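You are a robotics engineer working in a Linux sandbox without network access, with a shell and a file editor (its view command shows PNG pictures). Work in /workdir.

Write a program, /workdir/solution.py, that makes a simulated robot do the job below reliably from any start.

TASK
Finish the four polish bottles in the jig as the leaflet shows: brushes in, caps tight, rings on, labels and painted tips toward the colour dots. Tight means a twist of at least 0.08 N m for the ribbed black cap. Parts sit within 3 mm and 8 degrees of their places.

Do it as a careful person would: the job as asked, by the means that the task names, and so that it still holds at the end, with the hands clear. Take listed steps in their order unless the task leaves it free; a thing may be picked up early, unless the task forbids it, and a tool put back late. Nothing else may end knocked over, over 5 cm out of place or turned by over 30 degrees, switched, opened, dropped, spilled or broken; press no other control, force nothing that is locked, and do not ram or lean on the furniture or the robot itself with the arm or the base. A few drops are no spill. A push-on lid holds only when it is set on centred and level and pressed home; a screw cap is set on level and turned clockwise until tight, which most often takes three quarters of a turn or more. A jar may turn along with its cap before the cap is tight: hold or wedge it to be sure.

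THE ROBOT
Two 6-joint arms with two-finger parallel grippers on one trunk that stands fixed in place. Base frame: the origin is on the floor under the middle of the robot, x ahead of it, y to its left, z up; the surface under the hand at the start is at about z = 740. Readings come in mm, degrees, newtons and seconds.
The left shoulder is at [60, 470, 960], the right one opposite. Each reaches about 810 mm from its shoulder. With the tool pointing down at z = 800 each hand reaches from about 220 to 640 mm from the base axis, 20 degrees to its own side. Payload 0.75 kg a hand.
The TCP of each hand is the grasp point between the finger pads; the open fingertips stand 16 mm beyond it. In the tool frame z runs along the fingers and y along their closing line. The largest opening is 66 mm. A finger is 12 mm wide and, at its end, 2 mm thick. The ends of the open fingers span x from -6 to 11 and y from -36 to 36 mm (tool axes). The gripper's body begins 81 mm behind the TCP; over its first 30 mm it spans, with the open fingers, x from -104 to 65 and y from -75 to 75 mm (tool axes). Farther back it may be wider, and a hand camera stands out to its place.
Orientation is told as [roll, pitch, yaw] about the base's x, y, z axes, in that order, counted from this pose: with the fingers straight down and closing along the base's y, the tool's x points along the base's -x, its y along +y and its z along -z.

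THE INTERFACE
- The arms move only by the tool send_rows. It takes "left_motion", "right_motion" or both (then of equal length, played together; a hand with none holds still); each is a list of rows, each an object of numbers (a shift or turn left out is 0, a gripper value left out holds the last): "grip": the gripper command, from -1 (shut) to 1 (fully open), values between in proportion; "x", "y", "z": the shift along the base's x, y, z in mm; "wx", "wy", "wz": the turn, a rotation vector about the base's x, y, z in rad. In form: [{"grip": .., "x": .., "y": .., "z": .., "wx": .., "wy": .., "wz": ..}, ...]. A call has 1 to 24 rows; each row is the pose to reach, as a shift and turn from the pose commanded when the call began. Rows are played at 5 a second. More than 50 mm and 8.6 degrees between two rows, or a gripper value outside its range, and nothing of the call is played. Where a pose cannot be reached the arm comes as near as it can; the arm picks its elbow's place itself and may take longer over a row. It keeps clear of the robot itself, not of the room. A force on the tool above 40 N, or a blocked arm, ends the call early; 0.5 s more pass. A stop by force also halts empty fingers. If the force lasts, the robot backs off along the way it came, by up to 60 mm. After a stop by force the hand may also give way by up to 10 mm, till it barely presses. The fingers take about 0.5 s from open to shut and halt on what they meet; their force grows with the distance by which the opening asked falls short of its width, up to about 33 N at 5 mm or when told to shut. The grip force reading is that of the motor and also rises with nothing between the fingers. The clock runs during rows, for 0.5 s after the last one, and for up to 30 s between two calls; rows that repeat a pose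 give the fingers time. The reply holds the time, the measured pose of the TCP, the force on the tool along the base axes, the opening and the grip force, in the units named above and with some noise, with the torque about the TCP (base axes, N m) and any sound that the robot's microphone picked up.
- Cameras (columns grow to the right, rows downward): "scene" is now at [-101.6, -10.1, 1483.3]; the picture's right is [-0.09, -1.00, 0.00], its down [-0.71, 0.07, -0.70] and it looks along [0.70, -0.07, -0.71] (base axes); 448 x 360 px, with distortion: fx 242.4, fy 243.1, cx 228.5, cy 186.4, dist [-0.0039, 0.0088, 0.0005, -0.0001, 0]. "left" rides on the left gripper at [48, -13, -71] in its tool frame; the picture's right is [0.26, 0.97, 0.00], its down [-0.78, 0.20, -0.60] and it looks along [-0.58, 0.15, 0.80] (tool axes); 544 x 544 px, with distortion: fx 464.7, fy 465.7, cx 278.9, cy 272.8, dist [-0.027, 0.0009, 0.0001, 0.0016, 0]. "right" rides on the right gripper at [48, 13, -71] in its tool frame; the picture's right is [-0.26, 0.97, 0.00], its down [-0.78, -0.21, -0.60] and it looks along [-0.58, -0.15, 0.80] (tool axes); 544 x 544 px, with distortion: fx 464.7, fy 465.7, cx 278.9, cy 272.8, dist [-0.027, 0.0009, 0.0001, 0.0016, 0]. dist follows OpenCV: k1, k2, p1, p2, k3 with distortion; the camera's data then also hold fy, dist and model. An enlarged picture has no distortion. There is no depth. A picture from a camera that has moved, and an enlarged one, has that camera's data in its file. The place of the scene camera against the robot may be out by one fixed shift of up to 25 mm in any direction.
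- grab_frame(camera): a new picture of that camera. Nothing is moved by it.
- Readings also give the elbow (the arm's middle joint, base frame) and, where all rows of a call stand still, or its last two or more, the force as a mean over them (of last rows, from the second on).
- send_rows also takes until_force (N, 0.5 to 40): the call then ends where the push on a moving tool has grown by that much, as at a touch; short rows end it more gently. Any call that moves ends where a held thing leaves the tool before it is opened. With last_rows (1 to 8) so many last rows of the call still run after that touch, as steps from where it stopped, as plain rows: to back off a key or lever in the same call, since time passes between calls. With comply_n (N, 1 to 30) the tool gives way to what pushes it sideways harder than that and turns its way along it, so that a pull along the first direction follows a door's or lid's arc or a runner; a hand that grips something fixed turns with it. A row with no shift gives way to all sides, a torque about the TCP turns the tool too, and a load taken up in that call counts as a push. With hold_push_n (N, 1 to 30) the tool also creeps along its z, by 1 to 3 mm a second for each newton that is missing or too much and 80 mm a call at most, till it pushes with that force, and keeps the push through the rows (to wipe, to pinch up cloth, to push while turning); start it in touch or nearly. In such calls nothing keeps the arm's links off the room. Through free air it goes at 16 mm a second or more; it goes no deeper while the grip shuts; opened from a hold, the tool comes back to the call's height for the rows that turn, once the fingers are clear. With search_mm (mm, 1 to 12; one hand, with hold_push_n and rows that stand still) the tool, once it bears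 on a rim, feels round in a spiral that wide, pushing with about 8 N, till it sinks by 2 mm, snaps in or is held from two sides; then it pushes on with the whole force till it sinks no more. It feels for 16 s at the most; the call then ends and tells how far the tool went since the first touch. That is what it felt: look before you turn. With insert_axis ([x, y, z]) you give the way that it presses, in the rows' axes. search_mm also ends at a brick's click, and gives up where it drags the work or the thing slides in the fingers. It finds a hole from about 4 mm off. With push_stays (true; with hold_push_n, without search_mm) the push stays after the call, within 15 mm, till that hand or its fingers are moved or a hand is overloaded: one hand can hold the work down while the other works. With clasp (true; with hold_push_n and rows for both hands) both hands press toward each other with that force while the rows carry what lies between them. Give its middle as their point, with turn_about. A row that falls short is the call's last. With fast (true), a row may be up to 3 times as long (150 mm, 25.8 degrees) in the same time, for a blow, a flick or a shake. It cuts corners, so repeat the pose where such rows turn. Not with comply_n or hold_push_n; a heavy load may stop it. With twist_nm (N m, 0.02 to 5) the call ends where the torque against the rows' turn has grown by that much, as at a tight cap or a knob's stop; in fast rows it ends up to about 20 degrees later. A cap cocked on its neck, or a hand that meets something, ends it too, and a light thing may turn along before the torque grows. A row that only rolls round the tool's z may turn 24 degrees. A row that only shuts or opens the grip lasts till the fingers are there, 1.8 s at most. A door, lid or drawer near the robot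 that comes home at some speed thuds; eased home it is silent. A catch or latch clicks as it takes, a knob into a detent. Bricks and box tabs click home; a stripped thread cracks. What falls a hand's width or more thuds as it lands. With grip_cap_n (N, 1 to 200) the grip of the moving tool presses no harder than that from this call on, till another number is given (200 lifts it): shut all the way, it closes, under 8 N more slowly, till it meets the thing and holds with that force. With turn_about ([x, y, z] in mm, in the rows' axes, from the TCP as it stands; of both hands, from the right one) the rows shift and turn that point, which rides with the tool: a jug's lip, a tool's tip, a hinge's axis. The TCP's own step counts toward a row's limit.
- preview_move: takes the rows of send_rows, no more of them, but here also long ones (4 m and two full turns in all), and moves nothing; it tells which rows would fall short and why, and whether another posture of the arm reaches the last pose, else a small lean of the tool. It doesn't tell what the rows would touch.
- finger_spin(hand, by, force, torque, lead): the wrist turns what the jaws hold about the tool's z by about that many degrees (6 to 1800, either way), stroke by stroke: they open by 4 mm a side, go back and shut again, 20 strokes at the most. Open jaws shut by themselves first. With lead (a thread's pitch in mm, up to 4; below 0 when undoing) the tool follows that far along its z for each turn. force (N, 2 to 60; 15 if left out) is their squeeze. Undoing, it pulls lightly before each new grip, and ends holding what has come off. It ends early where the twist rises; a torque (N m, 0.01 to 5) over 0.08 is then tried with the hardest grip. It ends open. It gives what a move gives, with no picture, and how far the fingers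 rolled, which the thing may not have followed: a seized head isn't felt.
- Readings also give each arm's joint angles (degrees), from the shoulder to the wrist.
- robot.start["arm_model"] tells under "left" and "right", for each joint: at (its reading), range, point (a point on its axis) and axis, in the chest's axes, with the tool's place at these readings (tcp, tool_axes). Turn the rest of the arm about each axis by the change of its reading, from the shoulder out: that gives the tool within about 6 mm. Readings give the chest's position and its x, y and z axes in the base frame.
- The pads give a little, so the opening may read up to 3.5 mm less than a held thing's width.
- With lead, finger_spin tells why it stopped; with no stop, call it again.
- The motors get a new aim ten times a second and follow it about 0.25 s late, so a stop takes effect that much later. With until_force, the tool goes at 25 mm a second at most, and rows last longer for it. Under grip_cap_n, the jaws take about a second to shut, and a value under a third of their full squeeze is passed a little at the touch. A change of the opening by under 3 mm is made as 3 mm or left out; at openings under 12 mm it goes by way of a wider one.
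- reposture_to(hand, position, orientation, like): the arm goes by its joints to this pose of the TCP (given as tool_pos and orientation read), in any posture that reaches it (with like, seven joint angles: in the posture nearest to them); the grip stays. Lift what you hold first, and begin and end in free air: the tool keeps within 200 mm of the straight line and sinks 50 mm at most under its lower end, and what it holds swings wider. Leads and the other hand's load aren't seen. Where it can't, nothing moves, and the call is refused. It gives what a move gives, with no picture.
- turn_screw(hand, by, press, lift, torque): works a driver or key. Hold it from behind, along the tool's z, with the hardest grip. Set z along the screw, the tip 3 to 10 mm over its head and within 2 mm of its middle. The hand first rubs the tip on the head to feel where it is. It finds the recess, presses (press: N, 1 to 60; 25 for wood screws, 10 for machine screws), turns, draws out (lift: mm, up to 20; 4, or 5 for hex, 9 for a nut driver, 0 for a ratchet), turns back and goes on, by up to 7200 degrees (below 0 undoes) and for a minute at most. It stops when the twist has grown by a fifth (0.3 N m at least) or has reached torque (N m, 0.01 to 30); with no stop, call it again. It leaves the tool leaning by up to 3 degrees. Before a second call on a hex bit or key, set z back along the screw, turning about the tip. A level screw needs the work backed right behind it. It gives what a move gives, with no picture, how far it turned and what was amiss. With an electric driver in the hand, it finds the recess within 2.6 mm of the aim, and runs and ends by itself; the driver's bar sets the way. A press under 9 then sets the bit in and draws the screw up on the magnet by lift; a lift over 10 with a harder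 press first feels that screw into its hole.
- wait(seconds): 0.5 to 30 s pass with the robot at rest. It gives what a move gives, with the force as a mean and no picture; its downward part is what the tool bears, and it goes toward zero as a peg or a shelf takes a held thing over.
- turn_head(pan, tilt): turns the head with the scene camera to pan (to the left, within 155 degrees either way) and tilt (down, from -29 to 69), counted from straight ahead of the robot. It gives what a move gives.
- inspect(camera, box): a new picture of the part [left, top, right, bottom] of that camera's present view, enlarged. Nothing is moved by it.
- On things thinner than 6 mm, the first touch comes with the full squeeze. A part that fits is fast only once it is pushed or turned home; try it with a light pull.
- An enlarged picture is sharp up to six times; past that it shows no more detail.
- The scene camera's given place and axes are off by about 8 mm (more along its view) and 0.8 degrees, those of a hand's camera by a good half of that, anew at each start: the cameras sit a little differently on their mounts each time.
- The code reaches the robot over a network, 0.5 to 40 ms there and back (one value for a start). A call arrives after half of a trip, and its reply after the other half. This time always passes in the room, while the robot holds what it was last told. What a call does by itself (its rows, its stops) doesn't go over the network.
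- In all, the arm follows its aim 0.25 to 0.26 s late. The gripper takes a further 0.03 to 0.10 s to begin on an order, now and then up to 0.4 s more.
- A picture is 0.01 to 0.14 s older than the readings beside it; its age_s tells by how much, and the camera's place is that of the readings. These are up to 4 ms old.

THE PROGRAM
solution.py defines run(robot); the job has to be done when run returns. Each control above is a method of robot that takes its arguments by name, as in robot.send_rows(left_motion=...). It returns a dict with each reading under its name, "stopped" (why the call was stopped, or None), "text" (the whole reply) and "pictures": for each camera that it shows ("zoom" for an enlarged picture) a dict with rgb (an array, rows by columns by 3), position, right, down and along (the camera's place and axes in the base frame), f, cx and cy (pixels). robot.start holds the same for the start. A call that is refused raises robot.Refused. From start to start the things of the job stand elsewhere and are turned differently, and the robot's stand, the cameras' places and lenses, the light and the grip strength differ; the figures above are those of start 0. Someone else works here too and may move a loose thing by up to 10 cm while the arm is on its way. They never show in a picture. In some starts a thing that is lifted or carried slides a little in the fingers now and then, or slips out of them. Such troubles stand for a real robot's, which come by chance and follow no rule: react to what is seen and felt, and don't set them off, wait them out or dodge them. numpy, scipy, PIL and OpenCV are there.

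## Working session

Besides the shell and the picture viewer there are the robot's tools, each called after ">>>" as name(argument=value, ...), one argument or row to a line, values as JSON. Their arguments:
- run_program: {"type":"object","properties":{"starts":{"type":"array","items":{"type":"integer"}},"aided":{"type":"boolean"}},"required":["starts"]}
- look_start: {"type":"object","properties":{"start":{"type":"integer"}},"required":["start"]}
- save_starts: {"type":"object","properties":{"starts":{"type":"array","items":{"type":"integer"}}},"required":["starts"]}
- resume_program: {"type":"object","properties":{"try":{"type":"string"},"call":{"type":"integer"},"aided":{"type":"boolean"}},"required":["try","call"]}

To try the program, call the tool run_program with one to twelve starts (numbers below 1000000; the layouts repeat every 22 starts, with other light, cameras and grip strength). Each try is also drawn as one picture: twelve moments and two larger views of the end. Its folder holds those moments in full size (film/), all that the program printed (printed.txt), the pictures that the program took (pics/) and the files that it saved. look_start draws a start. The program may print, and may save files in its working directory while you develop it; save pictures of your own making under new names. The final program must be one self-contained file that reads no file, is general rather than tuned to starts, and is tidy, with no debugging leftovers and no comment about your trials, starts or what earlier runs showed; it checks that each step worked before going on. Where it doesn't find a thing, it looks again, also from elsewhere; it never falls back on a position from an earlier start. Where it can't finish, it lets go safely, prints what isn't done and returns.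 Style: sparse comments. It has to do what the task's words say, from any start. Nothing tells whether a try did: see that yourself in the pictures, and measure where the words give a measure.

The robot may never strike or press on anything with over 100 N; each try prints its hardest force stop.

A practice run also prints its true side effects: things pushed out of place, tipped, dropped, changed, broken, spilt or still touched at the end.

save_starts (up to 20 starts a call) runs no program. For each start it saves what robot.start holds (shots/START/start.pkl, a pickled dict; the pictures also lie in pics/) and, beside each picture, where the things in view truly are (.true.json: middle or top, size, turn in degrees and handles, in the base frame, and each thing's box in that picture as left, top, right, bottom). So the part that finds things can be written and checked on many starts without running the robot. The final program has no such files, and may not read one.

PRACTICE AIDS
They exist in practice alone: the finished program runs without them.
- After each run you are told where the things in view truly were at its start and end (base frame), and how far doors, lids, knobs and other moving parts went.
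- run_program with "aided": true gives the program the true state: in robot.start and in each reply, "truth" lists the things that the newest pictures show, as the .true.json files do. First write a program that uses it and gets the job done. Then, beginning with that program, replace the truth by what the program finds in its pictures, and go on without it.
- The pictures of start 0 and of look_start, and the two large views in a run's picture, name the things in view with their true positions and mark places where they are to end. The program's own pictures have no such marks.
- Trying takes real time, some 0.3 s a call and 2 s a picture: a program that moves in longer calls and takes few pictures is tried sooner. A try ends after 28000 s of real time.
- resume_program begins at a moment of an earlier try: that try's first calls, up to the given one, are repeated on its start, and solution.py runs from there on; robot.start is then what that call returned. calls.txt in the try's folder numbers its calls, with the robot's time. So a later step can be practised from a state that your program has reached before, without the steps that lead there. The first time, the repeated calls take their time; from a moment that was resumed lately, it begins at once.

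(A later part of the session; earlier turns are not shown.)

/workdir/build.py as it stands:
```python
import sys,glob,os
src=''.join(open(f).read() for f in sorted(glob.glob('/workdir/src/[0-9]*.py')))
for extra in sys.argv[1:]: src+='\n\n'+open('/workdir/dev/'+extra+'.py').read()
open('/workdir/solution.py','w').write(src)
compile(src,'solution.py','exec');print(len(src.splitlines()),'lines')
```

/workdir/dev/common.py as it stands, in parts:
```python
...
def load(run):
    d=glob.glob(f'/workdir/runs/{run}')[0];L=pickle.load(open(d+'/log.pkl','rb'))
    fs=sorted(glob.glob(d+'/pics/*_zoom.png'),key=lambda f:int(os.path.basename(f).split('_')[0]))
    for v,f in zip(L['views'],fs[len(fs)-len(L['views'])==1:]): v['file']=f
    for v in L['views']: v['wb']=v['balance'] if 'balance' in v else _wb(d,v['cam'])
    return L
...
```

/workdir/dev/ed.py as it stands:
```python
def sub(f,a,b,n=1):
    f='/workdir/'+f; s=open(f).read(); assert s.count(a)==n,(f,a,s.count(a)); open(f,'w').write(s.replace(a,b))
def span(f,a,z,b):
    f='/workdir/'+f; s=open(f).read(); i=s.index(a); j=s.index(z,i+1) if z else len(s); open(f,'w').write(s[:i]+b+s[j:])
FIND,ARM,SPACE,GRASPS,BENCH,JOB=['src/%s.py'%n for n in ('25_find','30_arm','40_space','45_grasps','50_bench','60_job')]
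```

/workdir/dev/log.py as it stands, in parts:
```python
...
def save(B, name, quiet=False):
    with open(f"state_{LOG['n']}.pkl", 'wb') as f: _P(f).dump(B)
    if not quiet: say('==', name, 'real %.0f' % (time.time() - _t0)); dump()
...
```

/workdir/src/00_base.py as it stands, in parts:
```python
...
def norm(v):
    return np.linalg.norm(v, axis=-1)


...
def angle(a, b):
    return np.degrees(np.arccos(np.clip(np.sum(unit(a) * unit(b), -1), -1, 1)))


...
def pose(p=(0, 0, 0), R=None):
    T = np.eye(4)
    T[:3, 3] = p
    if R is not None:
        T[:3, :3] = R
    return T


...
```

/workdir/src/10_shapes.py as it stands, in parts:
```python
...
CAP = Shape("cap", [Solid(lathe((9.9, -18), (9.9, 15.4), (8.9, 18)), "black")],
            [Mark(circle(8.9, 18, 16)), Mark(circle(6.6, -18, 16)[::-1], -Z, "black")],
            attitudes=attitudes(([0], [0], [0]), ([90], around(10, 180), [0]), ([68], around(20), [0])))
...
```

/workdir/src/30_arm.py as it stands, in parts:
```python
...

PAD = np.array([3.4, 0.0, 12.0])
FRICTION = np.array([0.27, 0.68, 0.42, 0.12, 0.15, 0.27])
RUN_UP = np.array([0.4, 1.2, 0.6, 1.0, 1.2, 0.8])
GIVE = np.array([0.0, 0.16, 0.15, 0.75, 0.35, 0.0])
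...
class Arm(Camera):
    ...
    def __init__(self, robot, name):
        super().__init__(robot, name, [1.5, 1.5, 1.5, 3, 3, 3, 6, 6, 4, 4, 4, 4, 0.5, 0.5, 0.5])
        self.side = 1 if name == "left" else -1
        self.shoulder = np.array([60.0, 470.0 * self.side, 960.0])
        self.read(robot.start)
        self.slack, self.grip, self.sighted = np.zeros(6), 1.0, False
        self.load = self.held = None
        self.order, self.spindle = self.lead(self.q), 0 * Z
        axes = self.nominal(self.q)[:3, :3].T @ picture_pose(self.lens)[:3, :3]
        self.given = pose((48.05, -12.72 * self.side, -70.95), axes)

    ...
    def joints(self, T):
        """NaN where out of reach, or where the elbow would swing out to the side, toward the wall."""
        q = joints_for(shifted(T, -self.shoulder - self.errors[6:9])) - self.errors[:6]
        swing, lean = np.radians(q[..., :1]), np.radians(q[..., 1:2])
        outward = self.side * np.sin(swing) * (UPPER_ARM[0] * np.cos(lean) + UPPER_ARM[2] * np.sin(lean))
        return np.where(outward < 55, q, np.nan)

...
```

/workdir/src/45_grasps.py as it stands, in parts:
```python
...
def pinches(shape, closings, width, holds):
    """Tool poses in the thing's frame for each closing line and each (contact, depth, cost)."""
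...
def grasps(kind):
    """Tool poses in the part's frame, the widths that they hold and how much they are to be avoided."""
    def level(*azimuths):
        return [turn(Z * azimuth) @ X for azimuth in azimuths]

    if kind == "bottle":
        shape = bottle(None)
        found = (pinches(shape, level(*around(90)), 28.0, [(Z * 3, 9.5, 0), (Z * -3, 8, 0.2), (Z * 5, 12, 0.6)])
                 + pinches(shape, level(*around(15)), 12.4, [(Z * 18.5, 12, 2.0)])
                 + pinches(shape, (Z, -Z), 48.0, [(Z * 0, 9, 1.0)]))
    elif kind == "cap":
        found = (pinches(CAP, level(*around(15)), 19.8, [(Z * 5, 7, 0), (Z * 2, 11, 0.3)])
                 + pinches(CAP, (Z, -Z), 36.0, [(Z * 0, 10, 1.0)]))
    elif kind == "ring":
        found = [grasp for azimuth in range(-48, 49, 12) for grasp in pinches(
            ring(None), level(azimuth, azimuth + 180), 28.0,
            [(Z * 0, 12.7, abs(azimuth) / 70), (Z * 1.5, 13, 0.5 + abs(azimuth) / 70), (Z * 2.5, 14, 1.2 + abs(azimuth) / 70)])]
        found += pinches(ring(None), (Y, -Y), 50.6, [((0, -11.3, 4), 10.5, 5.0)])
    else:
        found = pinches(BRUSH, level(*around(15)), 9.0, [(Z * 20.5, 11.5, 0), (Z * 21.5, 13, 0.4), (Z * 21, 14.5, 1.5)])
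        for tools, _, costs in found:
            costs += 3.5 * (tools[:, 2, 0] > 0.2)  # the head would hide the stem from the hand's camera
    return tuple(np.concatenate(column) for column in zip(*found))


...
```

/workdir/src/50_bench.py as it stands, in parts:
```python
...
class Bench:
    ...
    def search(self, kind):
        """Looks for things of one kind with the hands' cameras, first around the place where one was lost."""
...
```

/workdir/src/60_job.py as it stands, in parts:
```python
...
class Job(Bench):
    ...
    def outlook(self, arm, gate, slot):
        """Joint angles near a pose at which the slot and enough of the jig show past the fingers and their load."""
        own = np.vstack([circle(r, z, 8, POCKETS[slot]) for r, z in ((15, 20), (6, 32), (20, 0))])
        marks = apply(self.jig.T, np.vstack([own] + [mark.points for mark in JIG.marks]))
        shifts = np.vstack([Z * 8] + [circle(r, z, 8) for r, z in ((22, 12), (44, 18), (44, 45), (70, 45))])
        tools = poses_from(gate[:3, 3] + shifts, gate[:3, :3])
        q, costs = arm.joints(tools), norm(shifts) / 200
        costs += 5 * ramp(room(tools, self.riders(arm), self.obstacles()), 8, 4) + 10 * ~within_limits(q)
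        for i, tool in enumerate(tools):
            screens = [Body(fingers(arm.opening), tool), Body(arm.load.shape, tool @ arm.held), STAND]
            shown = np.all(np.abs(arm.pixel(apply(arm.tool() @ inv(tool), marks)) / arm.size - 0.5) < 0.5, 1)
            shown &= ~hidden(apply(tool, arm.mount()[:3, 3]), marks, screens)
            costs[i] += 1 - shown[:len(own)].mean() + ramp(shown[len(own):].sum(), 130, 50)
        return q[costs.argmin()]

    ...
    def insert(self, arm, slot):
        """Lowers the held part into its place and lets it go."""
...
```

>>> run_program(
  starts=[114,116,117,118,119,120,121,136],
  aided=true,
)

```text
start 114: the program ran to its end; ended at 2037 s after 1347 calls; force stops 0; side effects: none; picture: runs/043_start114/film.png
truly, at the start (base frame, mm): capping jig middle [544.0, -64.0, 752.0], turned -171.0 degrees; square pink bottle middle [485.0, 290.0, 772.0], turned -171.0 degrees; bottle brush middle [477.0, -209.0, 778.0], turned -90.0 degrees; pink swatch ring middle [487.0, 231.0, 753.0], turned -11.0 degrees; square teal bottle middle [577.0, 419.0, 754.0], turned -106.0 degrees; bottle brush middle [543.0, -209.0, 778.0], turned -90.0 degrees; teal swatch ring middle [593.0, 310.0, 753.0], turned 27.0 degrees; square purple bottle middle [529.0, 308.0, 772.0], turned -92.0 degrees; bottle brush middle [609.0, -209.0, 778.0], turned -90.0 degrees; purple swatch ring middle [476.0, 348.0, 753.0], turned -90.0 degrees; square orange bottle middle [624.0, 220.0, 768.0], turned 142.0 degrees; bottle brush middle [675.0, -209.0, 778.0], turned -90.0 degrees; orange swatch ring middle [690.0, 277.0, 753.0], turned -25.0 degrees; ribbed black cap middle [495.0, -252.0, 758.0], turned 85.0 degrees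; ribbed black cap middle [398.0, -272.0, 750.0], turned -23.0 degrees; ribbed black cap middle [555.0, -324.0, 755.0], turned -59.0 degrees
truly, at the end (base frame, mm): capping jig middle [347.0, -7.0, 752.0], turned -120.0 degrees; square pink bottle middle [404.0, 85.0, 773.0], turned -120.0 degrees; pink swatch ring middle [395.0, 91.0, 790.0], turned -120.0 degrees; square teal bottle middle [368.0, 23.0, 773.0], turned -120.0 degrees; teal swatch ring middle [359.0, 29.0, 790.0], turned -120.0 degrees; square purple bottle middle [332.0, -40.0, 773.0], turned -120.0 degrees; purple swatch ring middle [323.0, -35.0, 790.0], turned -121.0 degrees; square orange bottle middle [294.0, -102.0, 773.0], turned -120.0 degrees; orange swatch ring middle [285.0, -96.0, 790.0], turned -125.0 degrees; ribbed black cap middle [332.0, -40.0, 803.0], turned -46.0 degrees; ribbed black cap middle [404.0, 85.0, 803.0], turned -37.0 degrees; ribbed black cap middle [368.0, 23.0, 803.0], turned -68.0 degrees; ribbed black cap middle [294.0, -102.0, 803.0], turned 179.0 degrees; black powder jar middle [446.0, -490.0, 761.0], turned -90.0 degrees; purple powder jar middle [446.0, -555.0, 761.0], turned -90.0 degrees; yellow powder jar middle [511.0, -490.0, 761.0], turned -90.0 degrees
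All four bottles are finished.

start 116: the program ran to its end; ended at 2075 s after 1366 calls; force stops 0; side effects: none; picture: runs/043_start116/film.png
truly, at the start (base frame, mm): capping jig middle [566.0, -39.0, 752.0], turned -6.0 degrees; square pink bottle middle [645.0, 267.0, 772.0], turned 3.0 degrees; pink swatch ring middle [542.0, 348.0, 753.0], turned -90.0 degrees; square teal bottle middle [466.0, 195.0, 754.0], turned -99.0 degrees; bottle brush middle [543.0, -209.0, 778.0], turned -90.0 degrees; teal swatch ring middle [635.0, 395.0, 749.0], turned 108.0 degrees; square purple bottle middle [705.0, 300.0, 772.0], turned 171.0 degrees; bottle brush middle [609.0, -209.0, 778.0], turned -90.0 degrees; purple swatch ring middle [476.0, 348.0, 753.0], turned -90.0 degrees; square orange bottle middle [707.0, 353.0, 772.0], turned 112.0 degrees; bottle brush middle [675.0, -209.0, 778.0], turned -90.0 degrees; orange swatch ring middle [554.0, 289.0, 753.0], turned 142.0 degrees; ribbed black cap middle [532.0, -367.0, 750.0], turned 108.0 degrees; ribbed black cap middle [531.0, -170.0, 757.0], turned 83.0 degrees; ribbed black cap middle [448.0, -244.0, 758.0], turned -89.0 degrees; ribbed black cap middle [530.0, -278.0, 758.0], turned 157.0 degrees
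truly, at the end (base frame, mm): capping jig middle [330.0, -18.0, 752.0], turned 69.0 degrees; square pink bottle middle [289.0, -118.0, 773.0], turned 69.0 degrees; pink swatch ring middle [300.0, -123.0, 790.0], turned 68.0 degrees; square teal bottle middle [314.0, -51.0, 773.0], turned 69.0 degrees; teal swatch ring middle [324.0, -55.0, 790.0], turned 68.0 degrees; square purple bottle middle [340.0, 17.0, 773.0], turned 69.0 degrees; purple swatch ring middle [350.0, 14.0, 790.0], turned 69.0 degrees; square orange bottle middle [366.0, 84.0, 773.0], turned 69.0 degrees; orange swatch ring middle [377.0, 80.0, 790.0], turned 65.0 degrees; ribbed black cap middle [314.0, -51.0, 803.0], turned -126.0 degrees; ribbed black cap middle [366.0, 84.0, 803.0], turned -122.0 degrees; ribbed black cap middle [289.0, -118.0, 803.0], turned 84.0 degrees; ribbed black cap middle [340.0, 17.0, 803.0], turned -37.0 degrees; black powder jar middle [446.0, -490.0, 761.0], turned -90.0 degrees; purple powder jar middle [446.0, -555.0, 761.0], turned -90.0 degrees; yellow powder jar middle [511.0, -490.0, 761.0], turned -90.0 degrees
All four bottles are finished.

start 117: the program ran to its end; ended at 2237 s after 1432 calls; force stops 0; side effects: none; picture: runs/043_start117/film.png
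truly, at the start (base frame, mm): capping jig middle [548.0, -37.0, 752.0], turned 168.0 degrees; square pink bottle middle [620.0, 267.0, 772.0], turned -88.0 degrees; bottle brush middle [477.0, -209.0, 778.0], turned -90.0 degrees; pink swatch ring middle [628.0, 226.0, 751.0], turned 89.0 degrees; square teal bottle middle [488.0, 263.0, 772.0], turned -88.0 degrees; bottle brush middle [543.0, -209.0, 778.0], turned -90.0 degrees; teal swatch ring middle [704.0, 275.0, 753.0], turned 8.0 degrees; square purple bottle middle [562.0, 312.0, 772.0], turned 131.0 degrees; bottle brush middle [609.0, -209.0, 778.0], turned -90.0 degrees; purple swatch ring middle [494.0, 390.0, 747.0], turned -137.0 degrees; square orange bottle middle [554.0, 265.0, 772.0], turned -88.0 degrees; bottle brush middle [675.0, -209.0, 778.0], turned -90.0 degrees; orange swatch ring middle [580.0, 392.0, 748.0], turned 134.0 degrees; ribbed black cap middle [505.0, -294.0, 758.0], turned 21.0 degrees; ribbed black cap middle [563.0, -359.0, 750.0], turned 92.0 degrees; ribbed black cap middle [444.0, -286.0, 758.0], turned 4.0 degrees
truly, at the end (base frame, mm): capping jig middle [350.0, 15.0, 752.0], turned 113.0 degrees; square pink bottle middle [389.0, -85.0, 773.0], turned 113.0 degrees; pink swatch ring middle [400.0, -81.0, 790.0], turned 113.0 degrees; square teal bottle middle [362.0, -19.0, 773.0], turned 113.0 degrees; teal swatch ring middle [373.0, -15.0, 790.0], turned 113.0 degrees; square purple bottle middle [333.0, 48.0, 773.0], turned 113.0 degrees; purple swatch ring middle [343.0, 53.0, 790.0], turned 113.0 degrees; square orange bottle middle [305.0, 113.0, 773.0], turned 113.0 degrees; orange swatch ring middle [315.0, 118.0, 790.0], turned 111.0 degrees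; ribbed black cap middle [333.0, 48.0, 803.0], turned -80.0 degrees; ribbed black cap middle [305.0, 113.0, 803.0], turned 123.0 degrees; ribbed black cap middle [362.0, -19.0, 803.0], turned 113.0 degrees; ribbed black cap middle [389.0, -85.0, 803.0], turned 9.0 degrees; black powder jar middle [446.0, -490.0, 761.0], turned -90.0 degrees; purple powder jar middle [446.0, -555.0, 761.0], turned -90.0 degrees; yellow powder jar middle [511.0, -490.0, 761.0], turned -90.0 degrees
All four bottles are finished.

start 118: the program ran to its end; ended at 1978 s after 1315 calls; force stops 0; side effects: none; picture: runs/043_start118/film.png
truly, at the start (base frame, mm): capping jig middle [553.0, 94.0, 752.0], turned -6.0 degrees; square pink bottle middle [606.0, 270.0, 772.0], turned -88.0 degrees; pink swatch ring middle [536.0, 343.0, 753.0], turned -88.0 degrees; square teal bottle middle [474.0, 265.0, 772.0], turned -88.0 degrees; bottle brush middle [543.0, -209.0, 778.0], turned -90.0 degrees; teal swatch ring middle [649.0, 369.0, 753.0], turned 86.0 degrees; square purple bottle middle [713.0, 203.0, 754.0], turned 27.0 degrees; bottle brush middle [609.0, -209.0, 778.0], turned -90.0 degrees; purple swatch ring middle [470.0, 341.0, 753.0], turned -88.0 degrees; square orange bottle middle [527.0, 252.0, 772.0], turned 153.0 degrees; bottle brush middle [675.0, -209.0, 778.0], turned -90.0 degrees; orange swatch ring middle [602.0, 314.0, 753.0], turned -78.0 degrees; ribbed black cap middle [546.0, -245.0, 758.0], turned 117.0 degrees; ribbed black cap middle [419.0, -273.0, 750.0], turned -175.0 degrees; ribbed black cap middle [543.0, -305.0, 758.0], turned 148.0 degrees; ribbed black cap middle [461.0, -360.0, 750.0], turned 52.0 degrees
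truly, at the end (base frame, mm): capping jig middle [350.0, 7.0, 752.0], turned -64.0 degrees; square pink bottle middle [304.0, 105.0, 773.0], turned -64.0 degrees; pink swatch ring middle [294.0, 101.0, 790.0], turned -64.0 degrees; square teal bottle middle [336.0, 41.0, 773.0], turned -64.0 degrees; teal swatch ring middle [327.0, 37.0, 790.0], turned -64.0 degrees; square purple bottle middle [368.0, -24.0, 773.0], turned -64.0 degrees; purple swatch ring middle [359.0, -28.0, 790.0], turned -63.0 degrees; square orange bottle middle [401.0, -87.0, 773.0], turned -64.0 degrees; orange swatch ring middle [391.0, -92.0, 790.0], turned -64.0 degrees; ribbed black cap middle [401.0, -87.0, 803.0], turned -165.0 degrees; ribbed black cap middle [304.0, 105.0, 803.0], turned -139.0 degrees; ribbed black cap middle [368.0, -24.0, 803.0], turned -64.0 degrees; ribbed black cap middle [336.0, 41.0, 803.0], turned -139.0 degrees; black powder jar middle [446.0, -490.0, 761.0], turned -90.0 degrees; purple powder jar middle [446.0, -555.0, 761.0], turned -90.0 degrees; yellow powder jar middle [511.0, -490.0, 761.0], turned -90.0 degrees
All four bottles are finished.

start 119: the program ran to its end; ended at 2004 s after 1317 calls; force stops 0; side effects: none; picture: runs/043_start119/film.png
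truly, at the start (base frame, mm): capping jig middle [555.0, -5.0, 752.0], turned -131.0 degrees; square pink bottle middle [592.0, 262.0, 772.0], turned 151.0 degrees; bottle brush middle [477.0, -209.0, 778.0], turned -90.0 degrees; pink swatch ring middle [542.0, 348.0, 753.0], turned -90.0 degrees; square teal bottle middle [478.0, 315.0, 772.0], turned -142.0 degrees; bottle brush middle [543.0, -209.0, 778.0], turned -90.0 degrees; teal swatch ring middle [682.0, 376.0, 753.0], turned 150.0 degrees; square purple bottle middle [644.0, 192.0, 754.0], turned 175.0 degrees; bottle brush middle [609.0, -209.0, 778.0], turned -90.0 degrees; purple swatch ring middle [528.0, 392.0, 751.0], turned -94.0 degrees; square orange bottle middle [543.0, 272.0, 772.0], turned -90.0 degrees; bottle brush middle [675.0, -209.0, 778.0], turned -90.0 degrees; orange swatch ring middle [599.0, 331.0, 753.0], turned -172.0 degrees; ribbed black cap middle [520.0, -306.0, 758.0], turned 51.0 degrees; ribbed black cap middle [368.0, -200.0, 750.0], turned 169.0 degrees; ribbed black cap middle [609.0, -281.0, 766.0], turned -90.0 degrees
truly, at the end (base frame, mm): capping jig middle [359.0, -25.0, 752.0], turned -110.0 degrees; square pink bottle middle [400.0, 75.0, 773.0], turned -110.0 degrees; pink swatch ring middle [391.0, 78.0, 790.0], turned -110.0 degrees; square teal bottle middle [375.0, 7.0, 773.0], turned -112.0 degrees; teal swatch ring middle [365.0, 12.0, 790.0], turned -110.0 degrees; square purple bottle middle [349.0, -59.0, 773.0], turned -110.0 degrees; purple swatch ring middle [339.0, -55.0, 790.0], turned -111.0 degrees; square orange bottle middle [325.0, -127.0, 773.0], turned -110.0 degrees; orange swatch ring middle [315.0, -124.0, 790.0], turned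 -110.0 degrees; ribbed black cap middle [375.0, 7.0, 803.0], turned -51.0 degrees; ribbed black cap middle [325.0, -127.0, 803.0], turned 126.0 degrees; ribbed black cap middle [349.0, -59.0, 803.0], turned 96.0 degrees; ribbed black cap middle [400.0, 75.0, 803.0], turned 19.0 degrees; black powder jar middle [446.0, -490.0, 761.0], turned -90.0 degrees; purple powder jar middle [446.0, -555.0, 761.0], turned -90.0 degrees; yellow powder jar middle [511.0, -490.0, 761.0], turned -90.0 degrees
All four bottles are finished.

start 120: the program ran to its end; ended at 2037 s after 1320 calls; force stops 0; side effects: none; picture: runs/043_start120/film.png
truly, at the start (base frame, mm): capping jig middle [537.0, -16.0, 752.0], turned 148.0 degrees; square pink bottle middle [639.0, 297.0, 772.0], turned -146.0 degrees; bottle brush middle [472.0, -207.0, 778.0], turned -89.0 degrees; pink swatch ring middle [515.0, 402.0, 747.0], turned -175.0 degrees; square teal bottle middle [454.0, 199.0, 754.0], turned -127.0 degrees; bottle brush middle [538.0, -206.0, 778.0], turned -89.0 degrees; teal swatch ring middle [716.0, 375.0, 751.0], turned 164.0 degrees; square purple bottle middle [704.0, 254.0, 772.0], turned -42.0 degrees; bottle brush middle [604.0, -205.0, 778.0], turned -89.0 degrees; purple swatch ring middle [542.0, 337.0, 753.0], turned 170.0 degrees; square orange bottle middle [477.0, 344.0, 772.0], turned -84.0 degrees; bottle brush middle [670.0, -204.0, 778.0], turned -89.0 degrees; orange swatch ring middle [534.0, 235.0, 754.0], turned 143.0 degrees; ribbed black cap middle [459.0, -288.0, 758.0], turned -102.0 degrees; ribbed black cap middle [539.0, -278.0, 766.0], turned -89.0 degrees; ribbed black cap middle [605.0, -277.0, 766.0],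 turned -89.0 degrees
truly, at the end (base frame, mm): capping jig middle [354.0, 16.0, 752.0], turned 115.0 degrees; square pink bottle middle [396.0, -83.0, 773.0], turned 115.0 degrees; pink swatch ring middle [405.0, -77.0, 790.0], turned 115.0 degrees; square teal bottle middle [366.0, -18.0, 773.0], turned 113.0 degrees; teal swatch ring middle [377.0, -14.0, 790.0], turned 115.0 degrees; square purple bottle middle [336.0, 48.0, 773.0], turned 115.0 degrees; purple swatch ring middle [345.0, 53.0, 790.0], turned 115.0 degrees; square orange bottle middle [305.0, 113.0, 773.0], turned 114.0 degrees; orange swatch ring middle [315.0, 117.0, 790.0], turned 115.0 degrees; ribbed black cap middle [305.0, 113.0, 803.0], turned -104.0 degrees; ribbed black cap middle [396.0, -83.0, 803.0], turned -68.0 degrees; ribbed black cap middle [336.0, 48.0, 803.0], turned -50.0 degrees; ribbed black cap middle [366.0, -18.0, 803.0], turned -66.0 degrees; black powder jar middle [446.0, -490.0, 761.0], turned -90.0 degrees; purple powder jar middle [446.0, -555.0, 761.0], turned -90.0 degrees; yellow powder jar middle [511.0, -490.0, 761.0], turned -90.0 degrees
All four bottles are finished.

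start 121: the program ran to its end; ended at 2129 s after 1373 calls; force stops 0; side effects: none; picture: runs/043_start121/film.png
truly, at the start (base frame, mm): capping jig middle [553.0, 71.0, 752.0], turned 142.0 degrees; square pink bottle middle [609.0, 272.0, 772.0], turned -90.0 degrees; bottle brush middle [477.0, -209.0, 778.0], turned -90.0 degrees; pink swatch ring middle [542.0, 348.0, 753.0], turned -90.0 degrees; square teal bottle middle [524.0, 195.0, 754.0], turned 41.0 degrees; bottle brush middle [543.0, -209.0, 778.0], turned -90.0 degrees; teal swatch ring middle [690.0, 397.0, 748.0], turned -135.0 degrees; square purple bottle middle [675.0, 272.0, 772.0], turned -90.0 degrees; bottle brush middle [609.0, -209.0, 778.0], turned -90.0 degrees; purple swatch ring middle [476.0, 348.0, 753.0], turned -90.0 degrees; square orange bottle middle [607.0, 206.0, 754.0], turned 29.0 degrees; bottle brush middle [675.0, -209.0, 778.0], turned -90.0 degrees; orange swatch ring middle [615.0, 380.0, 753.0], turned 90.0 degrees; ribbed black cap middle [416.0, -152.0, 750.0], turned 165.0 degrees; ribbed black cap middle [541.0, -147.0, 750.0], turned 118.0 degrees; ribbed black cap middle [510.0, -238.0, 758.0], turned 72.0 degrees
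truly, at the end (base frame, mm): capping jig middle [337.0, 17.0, 752.0], turned 109.0 degrees; square pink bottle middle [369.0, -86.0, 773.0], turned 108.0 degrees; pink swatch ring middle [380.0, -83.0, 790.0], turned 109.0 degrees; square teal bottle middle [346.0, -18.0, 773.0], turned 108.0 degrees; teal swatch ring middle [357.0, -15.0, 790.0], turned 109.0 degrees; square purple bottle middle [323.0, 51.0, 773.0], turned 109.0 degrees; purple swatch ring middle [333.0, 55.0, 790.0], turned 109.0 degrees; square orange bottle middle [300.0, 119.0, 773.0], turned 109.0 degrees; orange swatch ring middle [311.0, 122.0, 790.0], turned 108.0 degrees; ribbed black cap middle [369.0, -86.0, 803.0], turned 109.0 degrees; ribbed black cap middle [300.0, 119.0, 803.0], turned 48.0 degrees; ribbed black cap middle [323.0, 51.0, 803.0], turned -14.0 degrees; ribbed black cap middle [346.0, -18.0, 803.0], turned -116.0 degrees; black powder jar middle [446.0, -490.0, 761.0], turned -90.0 degrees; purple powder jar middle [446.0, -555.0, 761.0], turned -90.0 degrees; yellow powder jar middle [511.0, -490.0, 761.0], turned -90.0 degrees
All four bottles are finished.

start 136: the program ran to its end; ended at 1943 s after 1294 calls; force stops 0; side effects: none; picture: runs/043_start136/film.png
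truly, at the start (base frame, mm): capping jig middle [544.0, -64.0, 752.0], turned -171.0 degrees; square pink bottle middle [485.0, 290.0, 772.0], turned -171.0 degrees; pink swatch ring middle [487.0, 231.0, 753.0], turned -11.0 degrees; square teal bottle middle [577.0, 419.0, 754.0], turned -106.0 degrees; teal swatch ring middle [593.0, 310.0, 753.0], turned 27.0 degrees; square purple bottle middle [529.0, 308.0, 772.0], turned -92.0 degrees; purple swatch ring middle [476.0, 348.0, 753.0], turned -90.0 degrees; square orange bottle middle [624.0, 220.0, 768.0], turned 142.0 degrees; orange swatch ring middle [690.0, 277.0, 753.0], turned -25.0 degrees; ribbed black cap middle [495.0, -252.0, 758.0], turned 85.0 degrees; ribbed black cap middle [398.0, -272.0, 750.0], turned -23.0 degrees; ribbed black cap middle [555.0, -324.0, 755.0], turned -59.0 degrees; ribbed black cap middle [675.0, -281.0, 766.0], turned -90.0 degrees; purple powder jar middle [446.0, -555.0, 761.0], turned -90.0 degrees; silver glitter pot middle [451.0, -765.0, 753.0], turned -90.0 degrees; stepped side middle [539.0, -671.0, 801.0], turned -90.0 degrees
truly, at the end (base frame, mm): capping jig middle [350.0, -37.0, 752.0], turned -123.0 degrees; square pink bottle middle [412.0, 52.0, 773.0], turned -123.0 degrees; pink swatch ring middle [403.0, 57.0, 790.0], turned -123.0 degrees; square teal bottle middle [372.0, -8.0, 773.0], turned -123.0 degrees; teal swatch ring middle [363.0, -3.0, 790.0], turned -123.0 degrees; square purple bottle middle [332.0, -69.0, 773.0], turned -123.0 degrees; purple swatch ring middle [322.0, -63.0, 790.0], turned -123.0 degrees; square orange bottle middle [293.0, -129.0, 773.0], turned -123.0 degrees; orange swatch ring middle [284.0, -124.0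, 790.0], turned -123.0 degrees; ribbed black cap middle [332.0, -69.0, 803.0], turned -109.0 degrees; ribbed black cap middle [412.0, 52.0, 803.0], turned -61.0 degrees; ribbed black cap middle [372.0, -8.0, 803.0], turned -79.0 degrees; ribbed black cap middle [293.0, -129.0, 803.0], turned 169.0 degrees; black powder jar middle [446.0, -490.0, 761.0], turned -90.0 degrees; purple powder jar middle [446.0, -555.0, 761.0], turned -90.0 degrees; yellow powder jar middle [511.0, -490.0, 761.0], turned -90.0 degrees
All four bottles are finished.
```

```bash
cd /workdir && ./sm 043 | grep -v "SLID\|END\|secure \[\]" | cut -c1-190
```

```text
## 043_start114 picks 22 pulls 4 rocks 4/11 twists 0.35/108 0.29/107 0.26/106 0.29/107  heights 38.1 31.3 37.6 31.6 38.2 31.1 38.5 31.3 
[1325 1992s v139] TROUBLE advance ['ring', 3] the ring does not sit right
[1342 2021s v142] twirl 
## 043_start116 picks 22 pulls 3 rocks 7/12 twists 0.20/106 0.17/119 0.17/107 0.20/107  heights 38.4 31.6 38.1 31.2 37.8 32.0 38.7 32.4 
## 043_start117 picks 21 pulls 4 rocks 2/8 twists 0.18/107 0.29/106 0.32/107 0.25/107  heights 38.4 31.4 38.1 30.7 36.2 31.3 36.9 31.5 
[828 1301s v101] TROUBLE advance ['cap', 2] the cap does not go in
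[864 1358s v106] TROUBLE advance ['cap', 2] the cap does not go in
[932 1466s v119] TROUBLE advance ['cap', 3] the cap has moved
## 043_start118 picks 21 pulls 3 rocks 6/14 twists 0.18/109 0.23/107 0.26/107 0.19/106  heights 38.1 31.6 36.9 32.1 38.2 31.4 44.3 31.2 
## 043_start119 picks 20 pulls 2 rocks 4/6 twists 0.28/107 0.22/107 0.26/118 0.18/107  heights 38.3 32.3 38.3 31.5 38.4 31.3 38.5 31.5 
[897 1348s v94] TROUBLE advance ['cap', 3] the cap is not where it was seen
[946 1420s v110] TROUBLE advance ['cap', 3] the jig has moved
[951 1430s v113] TROUBLE advance ['cap', 3] the jig has moved
[1205 1789s v138] TROUBLE advance ['ring', 1] the ring does not sit right
[1311 1994s v151] twirl 
## 043_start120 picks 20 pulls 3 rocks 3/10 twists 0.26/106 0.19/107 0.20/106 0.25/107  heights 38.2 31.3 37.9 30.7 38.2 31.5 38.4 32.1 
[440 792s v82] sight_load 0.89 n92 [-0.4 -0. 1.1 0.8 -2.4 -0.3] scene
[465 836s v85] TROUBLE advance ['cap', 0] the cap has moved
[1157 1770s v118] TROUBLE advance ['ring', 0] the ring does not sit right
[1313 2020s v140] twirl 
## 043_start121 picks 23 pulls 2 rocks 4/11 twists 0.29/107 0.32/107 0.30/107 0.35/107  heights 38.6 31.5 38.2 31.0 39.0 31.6 39.2 32.3 
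## 043_start136 picks 21 pulls 2 rocks 2/10 twists 0.29/107 0.22/106 0.31/108 0.19/106  heights 37.9 31.6 37.9 31.0 38.2 31.2 37.3 30.9 
[802 1232s v98] TROUBLE advance ['cap', 2] the cap has moved
```

View /workdir/runs/043_start114/film.png

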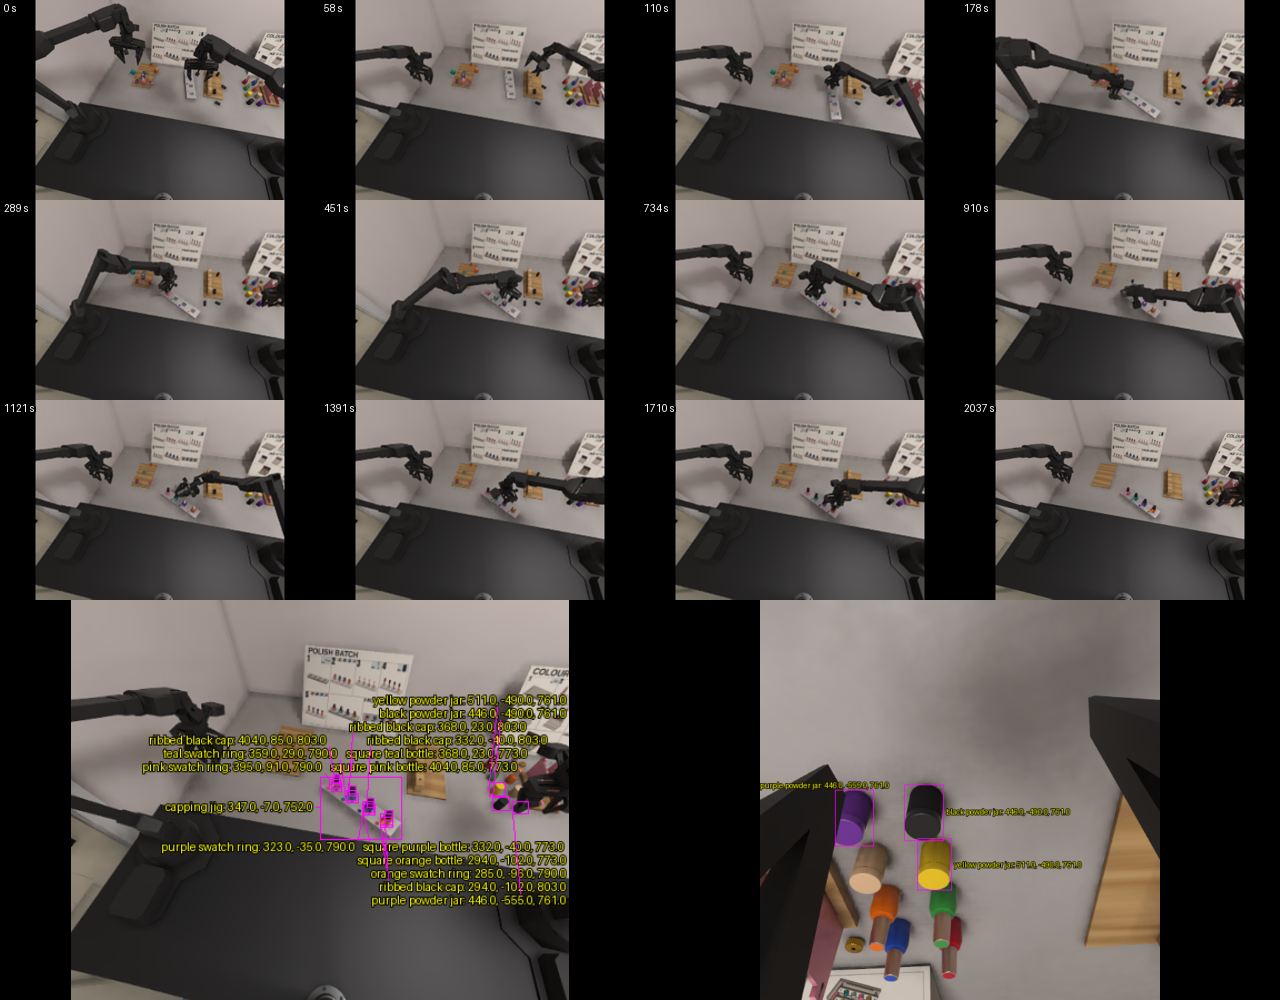

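```bash
cd /workdir && ./ln 043_start117 745 915 | cut -c1-170 | head -70; echo ------; ./ln 043_start119 880 965 | cut -c1-200 | head -40
```

```text
[780 1223s v94] stroke 0.29 q5 38
[781 1225s v94] screw 0.29 calls 106 idle [0.1, 0.07, 0.07, 0.1, 0.07] median 0.10 last [0.11, 0.22, 0.2, 0.26, 0.28, 0.4, 0.47, 0.28, 0.08]
[785 1230s v95] sight_cap height 30.7 lean 1 truth [([361.0, -19.0, 803.0], 112.0, 0)] jig [([350.0, 15.0, 752.0], 113.0, 0)]
[789 1240s v97] locate bla-cap (499.8,-291.9,759.4) yaw 120 tilt 90.4 views 2 oriented True [([506.0, -292.0, 758.0], 21.0, 90)]
[789 1240s v97] plan bla-cap right final True cost 5.3 w 19.8 open 36 tilt 54/36 to (327.3,48.1,811.0) yaw 128 tilt 0.0
[798 1255s v98] grasp bla-cap (499.8,-291.8,758.7) yaw 133 tilt 90.4 opening 19.2 held [0.2 0. 0.1]
[802 1264s v99] sight_load 0.56 n56 [ 2.5 -0. -0.1 0.2 7.7 0.2] SLID 
[810 1277s v99] lower short 18.9 miss [ -0.6 -3.2 -18.9 -0.6 -0. 0.4] F [0.5, -1.5, 7.4]
[813 1280s v100] sight_load 0.50 n58 [-0.9 -0.2 0.2 0.6 -1.8 0. ] 
[820 1291s v100] lower short 18.1 miss [ 0.5 -2.9 -18.1 -0.8 -0.1 0.2] F [-4.4, -8.8, 7.8]
[823 1294s v101] sight_load 0.55 n57 [-0.1 -0.2 1.1 -0.2 3.2 -0.1] 
[827 1300s v101] lower short 17.6 miss [ -0. -3. -17.6 -0.5 0.1 0.3] F [3.1, 2.9, 6.6]
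[828 1301s v101] TROUBLE advance ['cap', 2] the cap does not go in
[831 1306s v103] find_jig (343.9,16.7,765.0) yaw 113 tilt 0.0 remote 5 [([350.0, 15.0, 752.0], 113.0, 0)]
[833 1311s v104] sight_load 0.55 n57 [ 0.7 0.2 -1.1 0.4 -0.9 0.5] 
[841 1324s v104] lower short 18.8 miss [ 1.5 -2.2 -18.8 -0.6 -0.2 0.2] F [-3.6, -4.7, 6.9]
[844 1328s v105] sight_load 0.56 n58 [ 0.6 -0. 0.6 0.1 2.8 -0. ] 
[852 1340s v105] lower short 19.2 miss [ -1.4 -3.5 -19.2 -0.8 0.4 0.1] F [0.5, 0.7, 7.0]
[855 1344s v106] sight_load 0.57 n57 [ 0.3 0. 0.1 0.1 1.2 -0.1] 
[861 1354s v106] settle 5 [ 0.7 -1.7 -0.4 -0.2 -0.1 -0.1]
[863 1356s v106] lower short 19.7 miss [ -0.4 -3.5 -19.7 -0.8 0.2 -0.2] F [-0.4, 0.0, 6.3]
[864 1358s v106] TROUBLE advance ['cap', 2] the cap does not go in
[867 1363s v108] find_jig (343.9,16.7,765.0) yaw 113 tilt 0.0 remote 5 [([350.0, 15.0, 752.0], 113.0, 0)]
[869 1368s v109] sight_load 0.56 n57 [-0.4 -0. 0.3 -0.2 0.5 0. ] 
[873 1374s v109] lower short 19.2 miss [ -1.2 -3.5 -19.2 -0.7 0.3 0.5] F [-0.2, -0.6, 7.3]
[876 1378s v110] sight_load 0.57 n58 [ 1. -0. -0.7 -0.1 1.3 0.1] 
[881 1385s v110] lower short 20.2 miss [ -1.1 -4.3 -20.2 -0.9 0.4 0.3] F [1.8, 2.0, 8.9]
[884 1388s v111] sight_load 0.56 n58 [ 0.1 -0.1 0. 0.2 0.3 -0. ] 
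[892 1401s v111] lower short 20.4 miss [ -1. -2.4 -20.4 -0.7 0.1 0.2] F [-2.7, -5.6, 8.4]
[893 1403s v111] TROUBLE advance ['cap', 2] the cap does not go in
[897 1410s v113] find_jig (344.0,16.7,765.0) yaw 113 tilt 0.0 remote 5 [([350.0, 15.0, 752.0], 113.0, 0)]
[899 1414s v114] sight_load 0.55 n57 [-1.7 0.1 -0.2 -0.1 -5.2 -0.1] 
[903 1418s v114] lower short 3.0 miss [-1.3 -0.3 -3. -0. -0.1 -0. ] F [-2.3, -2.4, 8.7]
[911 1431s v116] locate bla-cap (556.7,-358.9,751.5) yaw 53 tilt 90.5 views 2 oriented True [([563.0, -359.0, 750.0], 92.0, 90)]
[911 1431s v116] plan bla-cap right final False cost 8.4 w 19.8 open 36 tilt 1/0 to (345.0,-290.0,749.9) yaw -54 tilt 90.0
------
[887 1326s v91] stroke 0.26 q5 -106
[888 1328s v91] screw 0.26 calls 118 idle [0.16, 0.14, 0.05, 0.1, 0.1] median 0.09 last [-0.05, 0.28, 0.41, 0.36, 0.22, 0.21, 0.28, 0.34, 0.09]
[892 1334s v92] sight_cap height 31.3 lean 1 truth [([350.0, -60.0, 803.0], 94.0, 0)] jig [([359.0, -25.0, 752.0], -110.0, 0)]
[897 1348s v94] TROUBLE advance ['cap', 3] the cap is not where it was seen
[900 1353s v96] find_jig (359.1,-22.3,765.0) yaw -110 tilt 0.0 remote 8 [([359.0, -25.0, 752.0], -110.0, 0)]
[903 1353s v99] find_boards (571.4,315.0,748.0) yaw 0 tilt 0.0 | (574.0,-242.0,748.0) yaw 1 tilt 0.0 racked 0
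[908 1353s v104] survey missing []
[913 1365s v106] locate bla-cap (251.5,-182.1,751.4) yaw -95 tilt 90.4 views 2 oriented True [([251.0, -184.0, 750.0], -10.0, 90)]
[913 1365s v106] plan bla-cap right final False cost 7.4 w 19.8 open 36 tilt 15/15 to (345.0,-290.0,749.9) yaw 126 tilt 90.0
[921 1380s v107] grasp bla-cap (250.9,-182.0,750.5) yaw -96 tilt 90.6 opening 19.0 held [ 0.25 -0. -0.03]
[924 1384s v108] sight_load 0.87 n63 [-0.4 0.1 -0.3 -0.3 0.3 0. ] 
[929 1389s v108] lower short 1.1 miss [-0.2 0.4 -1.1 -0.1 0.1 -0.1] F [-4.6, -0.6, 16.7]
[932 1394s v108] plan bla-cap right final True cost 4.9 w 19.8 open 36 tilt 45/45 to (324.7,-124.8,811.0) yaw 175 tilt 0.0
[942 1412s v109] grasp bla-cap (343.5,-289.6,751.1) yaw -48 tilt 90.5 opening 19.0 held [ 1.04 -0. 0.74]
[946 1420s v110] sight_load 0.92 n64 [-1.2 0.1 -1.4 0.1 0.1 0.1] 
[946 1420s v110] sight_jig right FAILED
[946 1420s v110] sight_stack FAILED
[946 1420s v110] TROUBLE advance ['cap', 3] the jig has moved
[949 1425s v112] find_jig (359.1,-22.3,765.0) yaw -110 tilt 0.0 remote 8 [([359.0, -25.0, 752.0], -110.0, 0)]
[951 1430s v113] sight_load 0.92 n64 [-0. -0. 0. -0.1 0. 0. ] 
[951 1430s v113] sight_jig right FAILED
[951 1430s v113] sight_stack FAILED
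[951 1430s v113] TROUBLE advance ['cap', 3] the jig has moved
[954 1434s v115] find_jig (359.1,-22.3,765.0) yaw -110 tilt 0.0 remote 8 [([359.0, -25.0, 752.0], -110.0, 0)]
[956 1439s v116] sight_load 0.92 n64 [-0.1 0. 0. -0. 0. 0. ] 
[956 1439s v116] sight_jig right FAILED
[956 1439s v116] sight_stack FAILED
[956 1439s v116] TROUBLE advance ['cap', 3] the jig has moved
[959 1443s v118] find_jig (359.1,-22.3,765.0) yaw -110 tilt 0.0 remote 8 [([359.0, -25.0, 752.0], -110.0, 0)]
[961 1448s v119] sight_load 0.87 n63 [ 0. 0. -0. -0.2 -0. 0. ] 
[965 1452s v119] lower short 2.4 miss [-0.9 0.2 -2.4 -0.2 0.1 0.1] F [-6.8, -2.4, 10.0]
```

```bash
cd /workdir && ./vw 043_start117 97,98,103,113 4 0.6 && cp m1.png m2.png && ./vw 043_start119 108,109,112,118 4 0.6 && python3 -c "
from PIL import Image
a,b=Image.open('m2.png'),Image.open('m1.png')
c=Image.new('RGB',(max(a.width,b.width),a.height+b.height)); c.paste(a,(0,0)); c.paste(b,(0,a.height)); c.save('m1.png'); print(c.size)"
```

```text
(1304, 652)
```

View /workdir/m1.png

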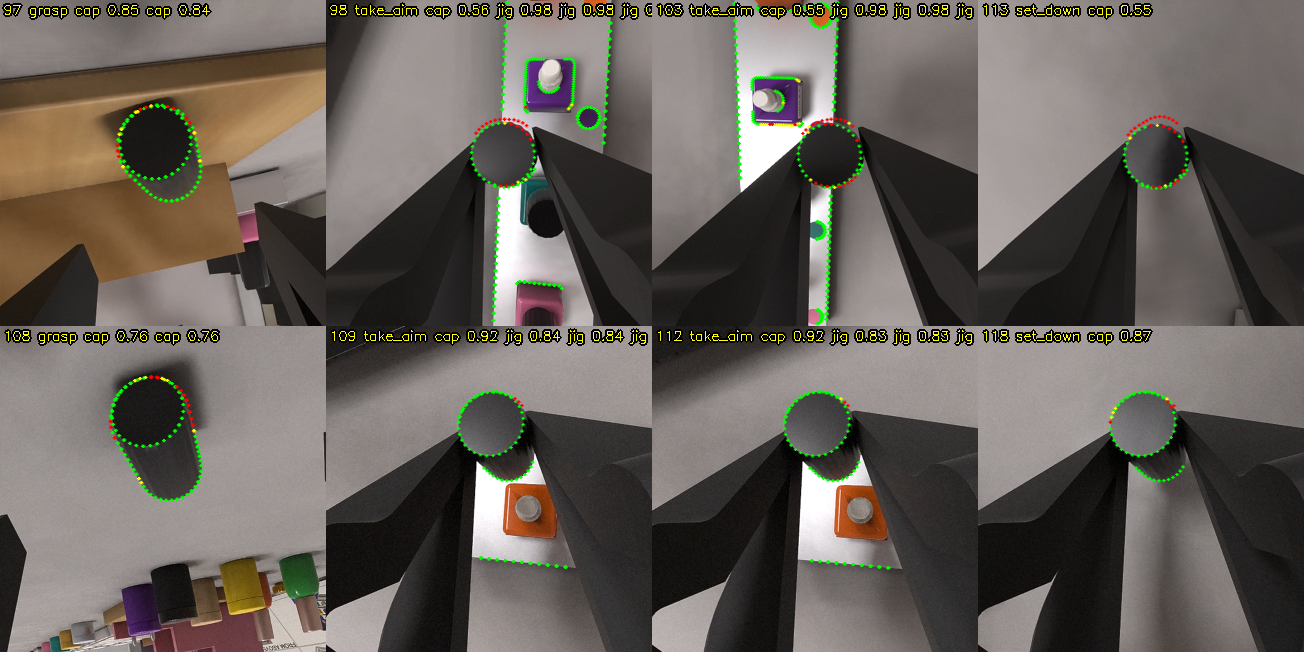

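```bash
cd /workdir && cat > dev/capstat.py <<'EOF'
import glob,re,collections,numpy as np
S=collections.defaultdict(list)
J=collections.Counter()
for f in sorted(glob.glob('runs/0[34]*_start*/log.txt')):
    if int(f[5:8])<36: continue
    cur=None
    for l in open(f):
        m=re.search(r'plan \w+-(\w+) \w+ final (\w+) .* tilt (\d+)/(\d+)',l)
        if m:
            cur=None
            if m[2]=='True': cur=dict(kind=m[1],tilt=int(m[4]),scores=[],shorts=[],f=f[5:18]); S[m[1],int(m[4])].append(cur)
        if cur is None: continue
        m=re.search(r'sight_load ([\d.]+)',l)
        if m: cur['scores'].append(float(m[1]))
        m=re.search(r'lower short ([-\d.]+)',l)
        if m: cur['shorts'].append(float(m[1]))
        if 'TROUBLE' in l and 'jig has moved' in l: J[cur['kind'],cur['tilt'],cur['f']]+=1
for k in sorted(S):
    if k[0]!='cap': continue
    r=[c for c in S[k] if c['shorts'] and c['scores']]
    if r: print(k,len(r),'score %.2f min %.2f'%(np.mean([c['scores'][0] for c in r]),min(c['scores'][0] for c in r)),'first miss',sum(c['shorts'][0]>10 for c in r),[ (c['f'],sum(s>10 for s in c['shorts'])) for c in r if c['shorts'][0]>10])
print(J)
EOF
python3 dev/capstat.py
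```

```text
('cap', 0) 13 score 0.88 min 0.85 first miss 0 []
('cap', 9) 7 score 0.85 min 0.77 first miss 0 []
('cap', 18) 6 score 0.81 min 0.72 first miss 0 []
('cap', 27) 12 score 0.69 min 0.64 first miss 2 [('038_start17/l', 4), ('042_start112/', 1)]
('cap', 36) 15 score 0.68 min 0.56 first miss 2 [('042_start108/', 1), ('043_start117/', 9)]
('cap', 45) 82 score 0.84 min 0.65 first miss 5 [('036_start18/l', 14), ('036_start5/lo', 1), ('041_start106/', 1), ('042_start111/', 1), ('042_start111/', 1)]
('cap', 54) 21 score 0.89 min 0.74 first miss 1 [('038_start21/l', 1)]
('cap', 63) 24 score 0.87 min 0.65 first miss 0 []
Counter({('cap', 45, '043_start119/'): 3})
```

```bash
cd /workdir && cat > dev/e1.py <<'EOF'
import sys; sys.path.insert(0,'dev')
from ed import *
sub(GRASPS, """                 + pinches(CAP, (Z, -Z), 36.0, [(Z * 0, 10, 1.0)]))
""", """                 + pinches(CAP, (Z, -Z), 36.0, [(Z * 0, 10, 1.0)]))
        for tools, _, costs in found:
            costs += 1.5 * (angle(tools[:, :3, :3] @ (LENS - PAD), Z) < 10)  # seen end on, its tilt would not show
""")
sub(ARM, "PAD = np.array([3.4, 0.0, 12.0])\n", "PAD = np.array([3.4, 0.0, 12.0])\nLENS = np.array([48.05, 0.0, -70.95])\n")
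sub(ARM, "pose((48.05, -12.72 * self.side, -70.95), axes)", "pose(LENS - Y * 12.72 * self.side, axes)")
sub(JOB, """        q, costs = arm.joints(tools), norm(shifts) / 200
""", """        q, costs = arm.joints(tools), norm(shifts) / 200 + 0.3 * arm.load.tries * self.random.random(len(tools))
""")
EOF
python3 dev/e1.py && python3 build.py log trace && sed -n 1,40p dev/mc.py && timeout 500 python3 dev/mc.py cap 60 | tail -8
```

```text
2529 lines
exec(open('/workdir/dev/common.py').read())
kind=sys.argv[1]; N=int(sys.argv[2]); rng=np.random.default_rng(int(sys.argv[3]) if len(sys.argv)>3 else 1)
B=state('037_start10',441); B.doubted=[]
B.parts=[p for p in B.parts if p.slot is not None and (kind!='bottle') or p.racked]
B.boards[0].T=flat(576,310,748,0); B.boards[1].T=flat(576,-245,748,0); refix(B)
for a in B.arms: a.errors*=0
shape=shape_of(kind,1); board=B.boards[kind in('cap','brush')]
def settle_z(T):
    for z in np.arange(800,740,-.5):
        P=apply(shifted(T,Z*(z-T[2,3])),shape.surface)
        d=distances(P,[board],30)
        if d.min()<.3: return shifted(T,Z*(z-T[2,3])),P,d
def draw():
    while True:
        mode=rng.choice(['flat','lean'])
        c=board.at[:2]+rng.uniform(-1,1,2)*(165,125)
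        if mode=='flat':
            R=turn(Z*rng.uniform(0,360))@turn(Y*(0 if kind=='ring' else 90*(rng.random()<.75)))
        else:
            e=rng.integers(4); n=[X,-X,Y,-Y][e]; half=(135,75 if kind in('ring','bottle') else 70)
            c=board.at[:2]+rng.uniform(-1,1,2)*half; c[e//2]=board.at[e//2]+n[e//2]*(half[e//2]+rng.uniform(0,14))
            R=turn(np.cross(Z,n)*rng.uniform(12,38))@turn(Z*rng.uniform(0,360))@turn(Y*(0 if kind=='ring' else 90*(kind!='bottle' or rng.random()<.5)))
        T,P,d=settle_z(pose((*c,780),R))
        if T[2,3]>775: continue
        if distances(P,B.fixtures,30,-np.inf).min()<-3: continue
        low=P[:,2].min()
        if mode=='flat' and (low<741 or floor_at(T[:3,3],[board])>741) or mode=='lean' and low<741.5 and distances(P,[board],30,-np.inf).min()<1.5: return mode,T
bad=0;costs=[];t=time.time()
for i in range(N):
    mode,T=draw(); p=Part(shape,T); p.oriented=True; B.parts.append(p)
    try: m=B.plan(p,1); costs.append(m.cost)
    except Trouble: bad+=1; print('NO',mode,T[:3,3].round(),'x',T[:3,0],'y',T[:3,1],'z',T[:3,2])
    B.parts.remove(p)
print(kind,'bad',bad,'of',N,'cost',np.percentile(costs,[50,90,100]),'time',(time.time()-t)/N)
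NO lean [ 722. -244.  750.] x [-0.34 -0.   -0.94] y [ 0.94  0.12 -0.33] z [ 0.11 -0.99 -0.04]
NO lean [ 698. -168.  756.] x [-0.   -0.27 -0.96] y [ 0.98 -0.2   0.06] z [-0.2  -0.94  0.27]
NO flat [ 683. -184.  766.] x [0.7  0.72 0.  ] y [-0.72  0.7   0.  ] z [0. 0. 1.]
NO flat [ 728. -208.  750.] x [-0.  0. -1.] y [-0.98 -0.18  0.  ] z [-0.18  0.98  0.  ]
NO flat [ 720. -145.  750.] x [-0. -0. -1.] y [ 0.98 -0.22  0.  ] z [-0.22 -0.98  0.  ]
NO flat [ 695. -140.  750.] x [ 0. -0. -1.] y [0.4  0.92 0.  ] z [ 0.92 -0.4   0.  ]
NO lean [ 718. -175.  756.] x [-0.34 -0.   -0.94] y [ 0.45 -0.88 -0.16] z [-0.83 -0.48  0.3 ]
cap bad 7 of 60 cost [ 6.19 10.12 15.48] time 0.5880510807037354
```

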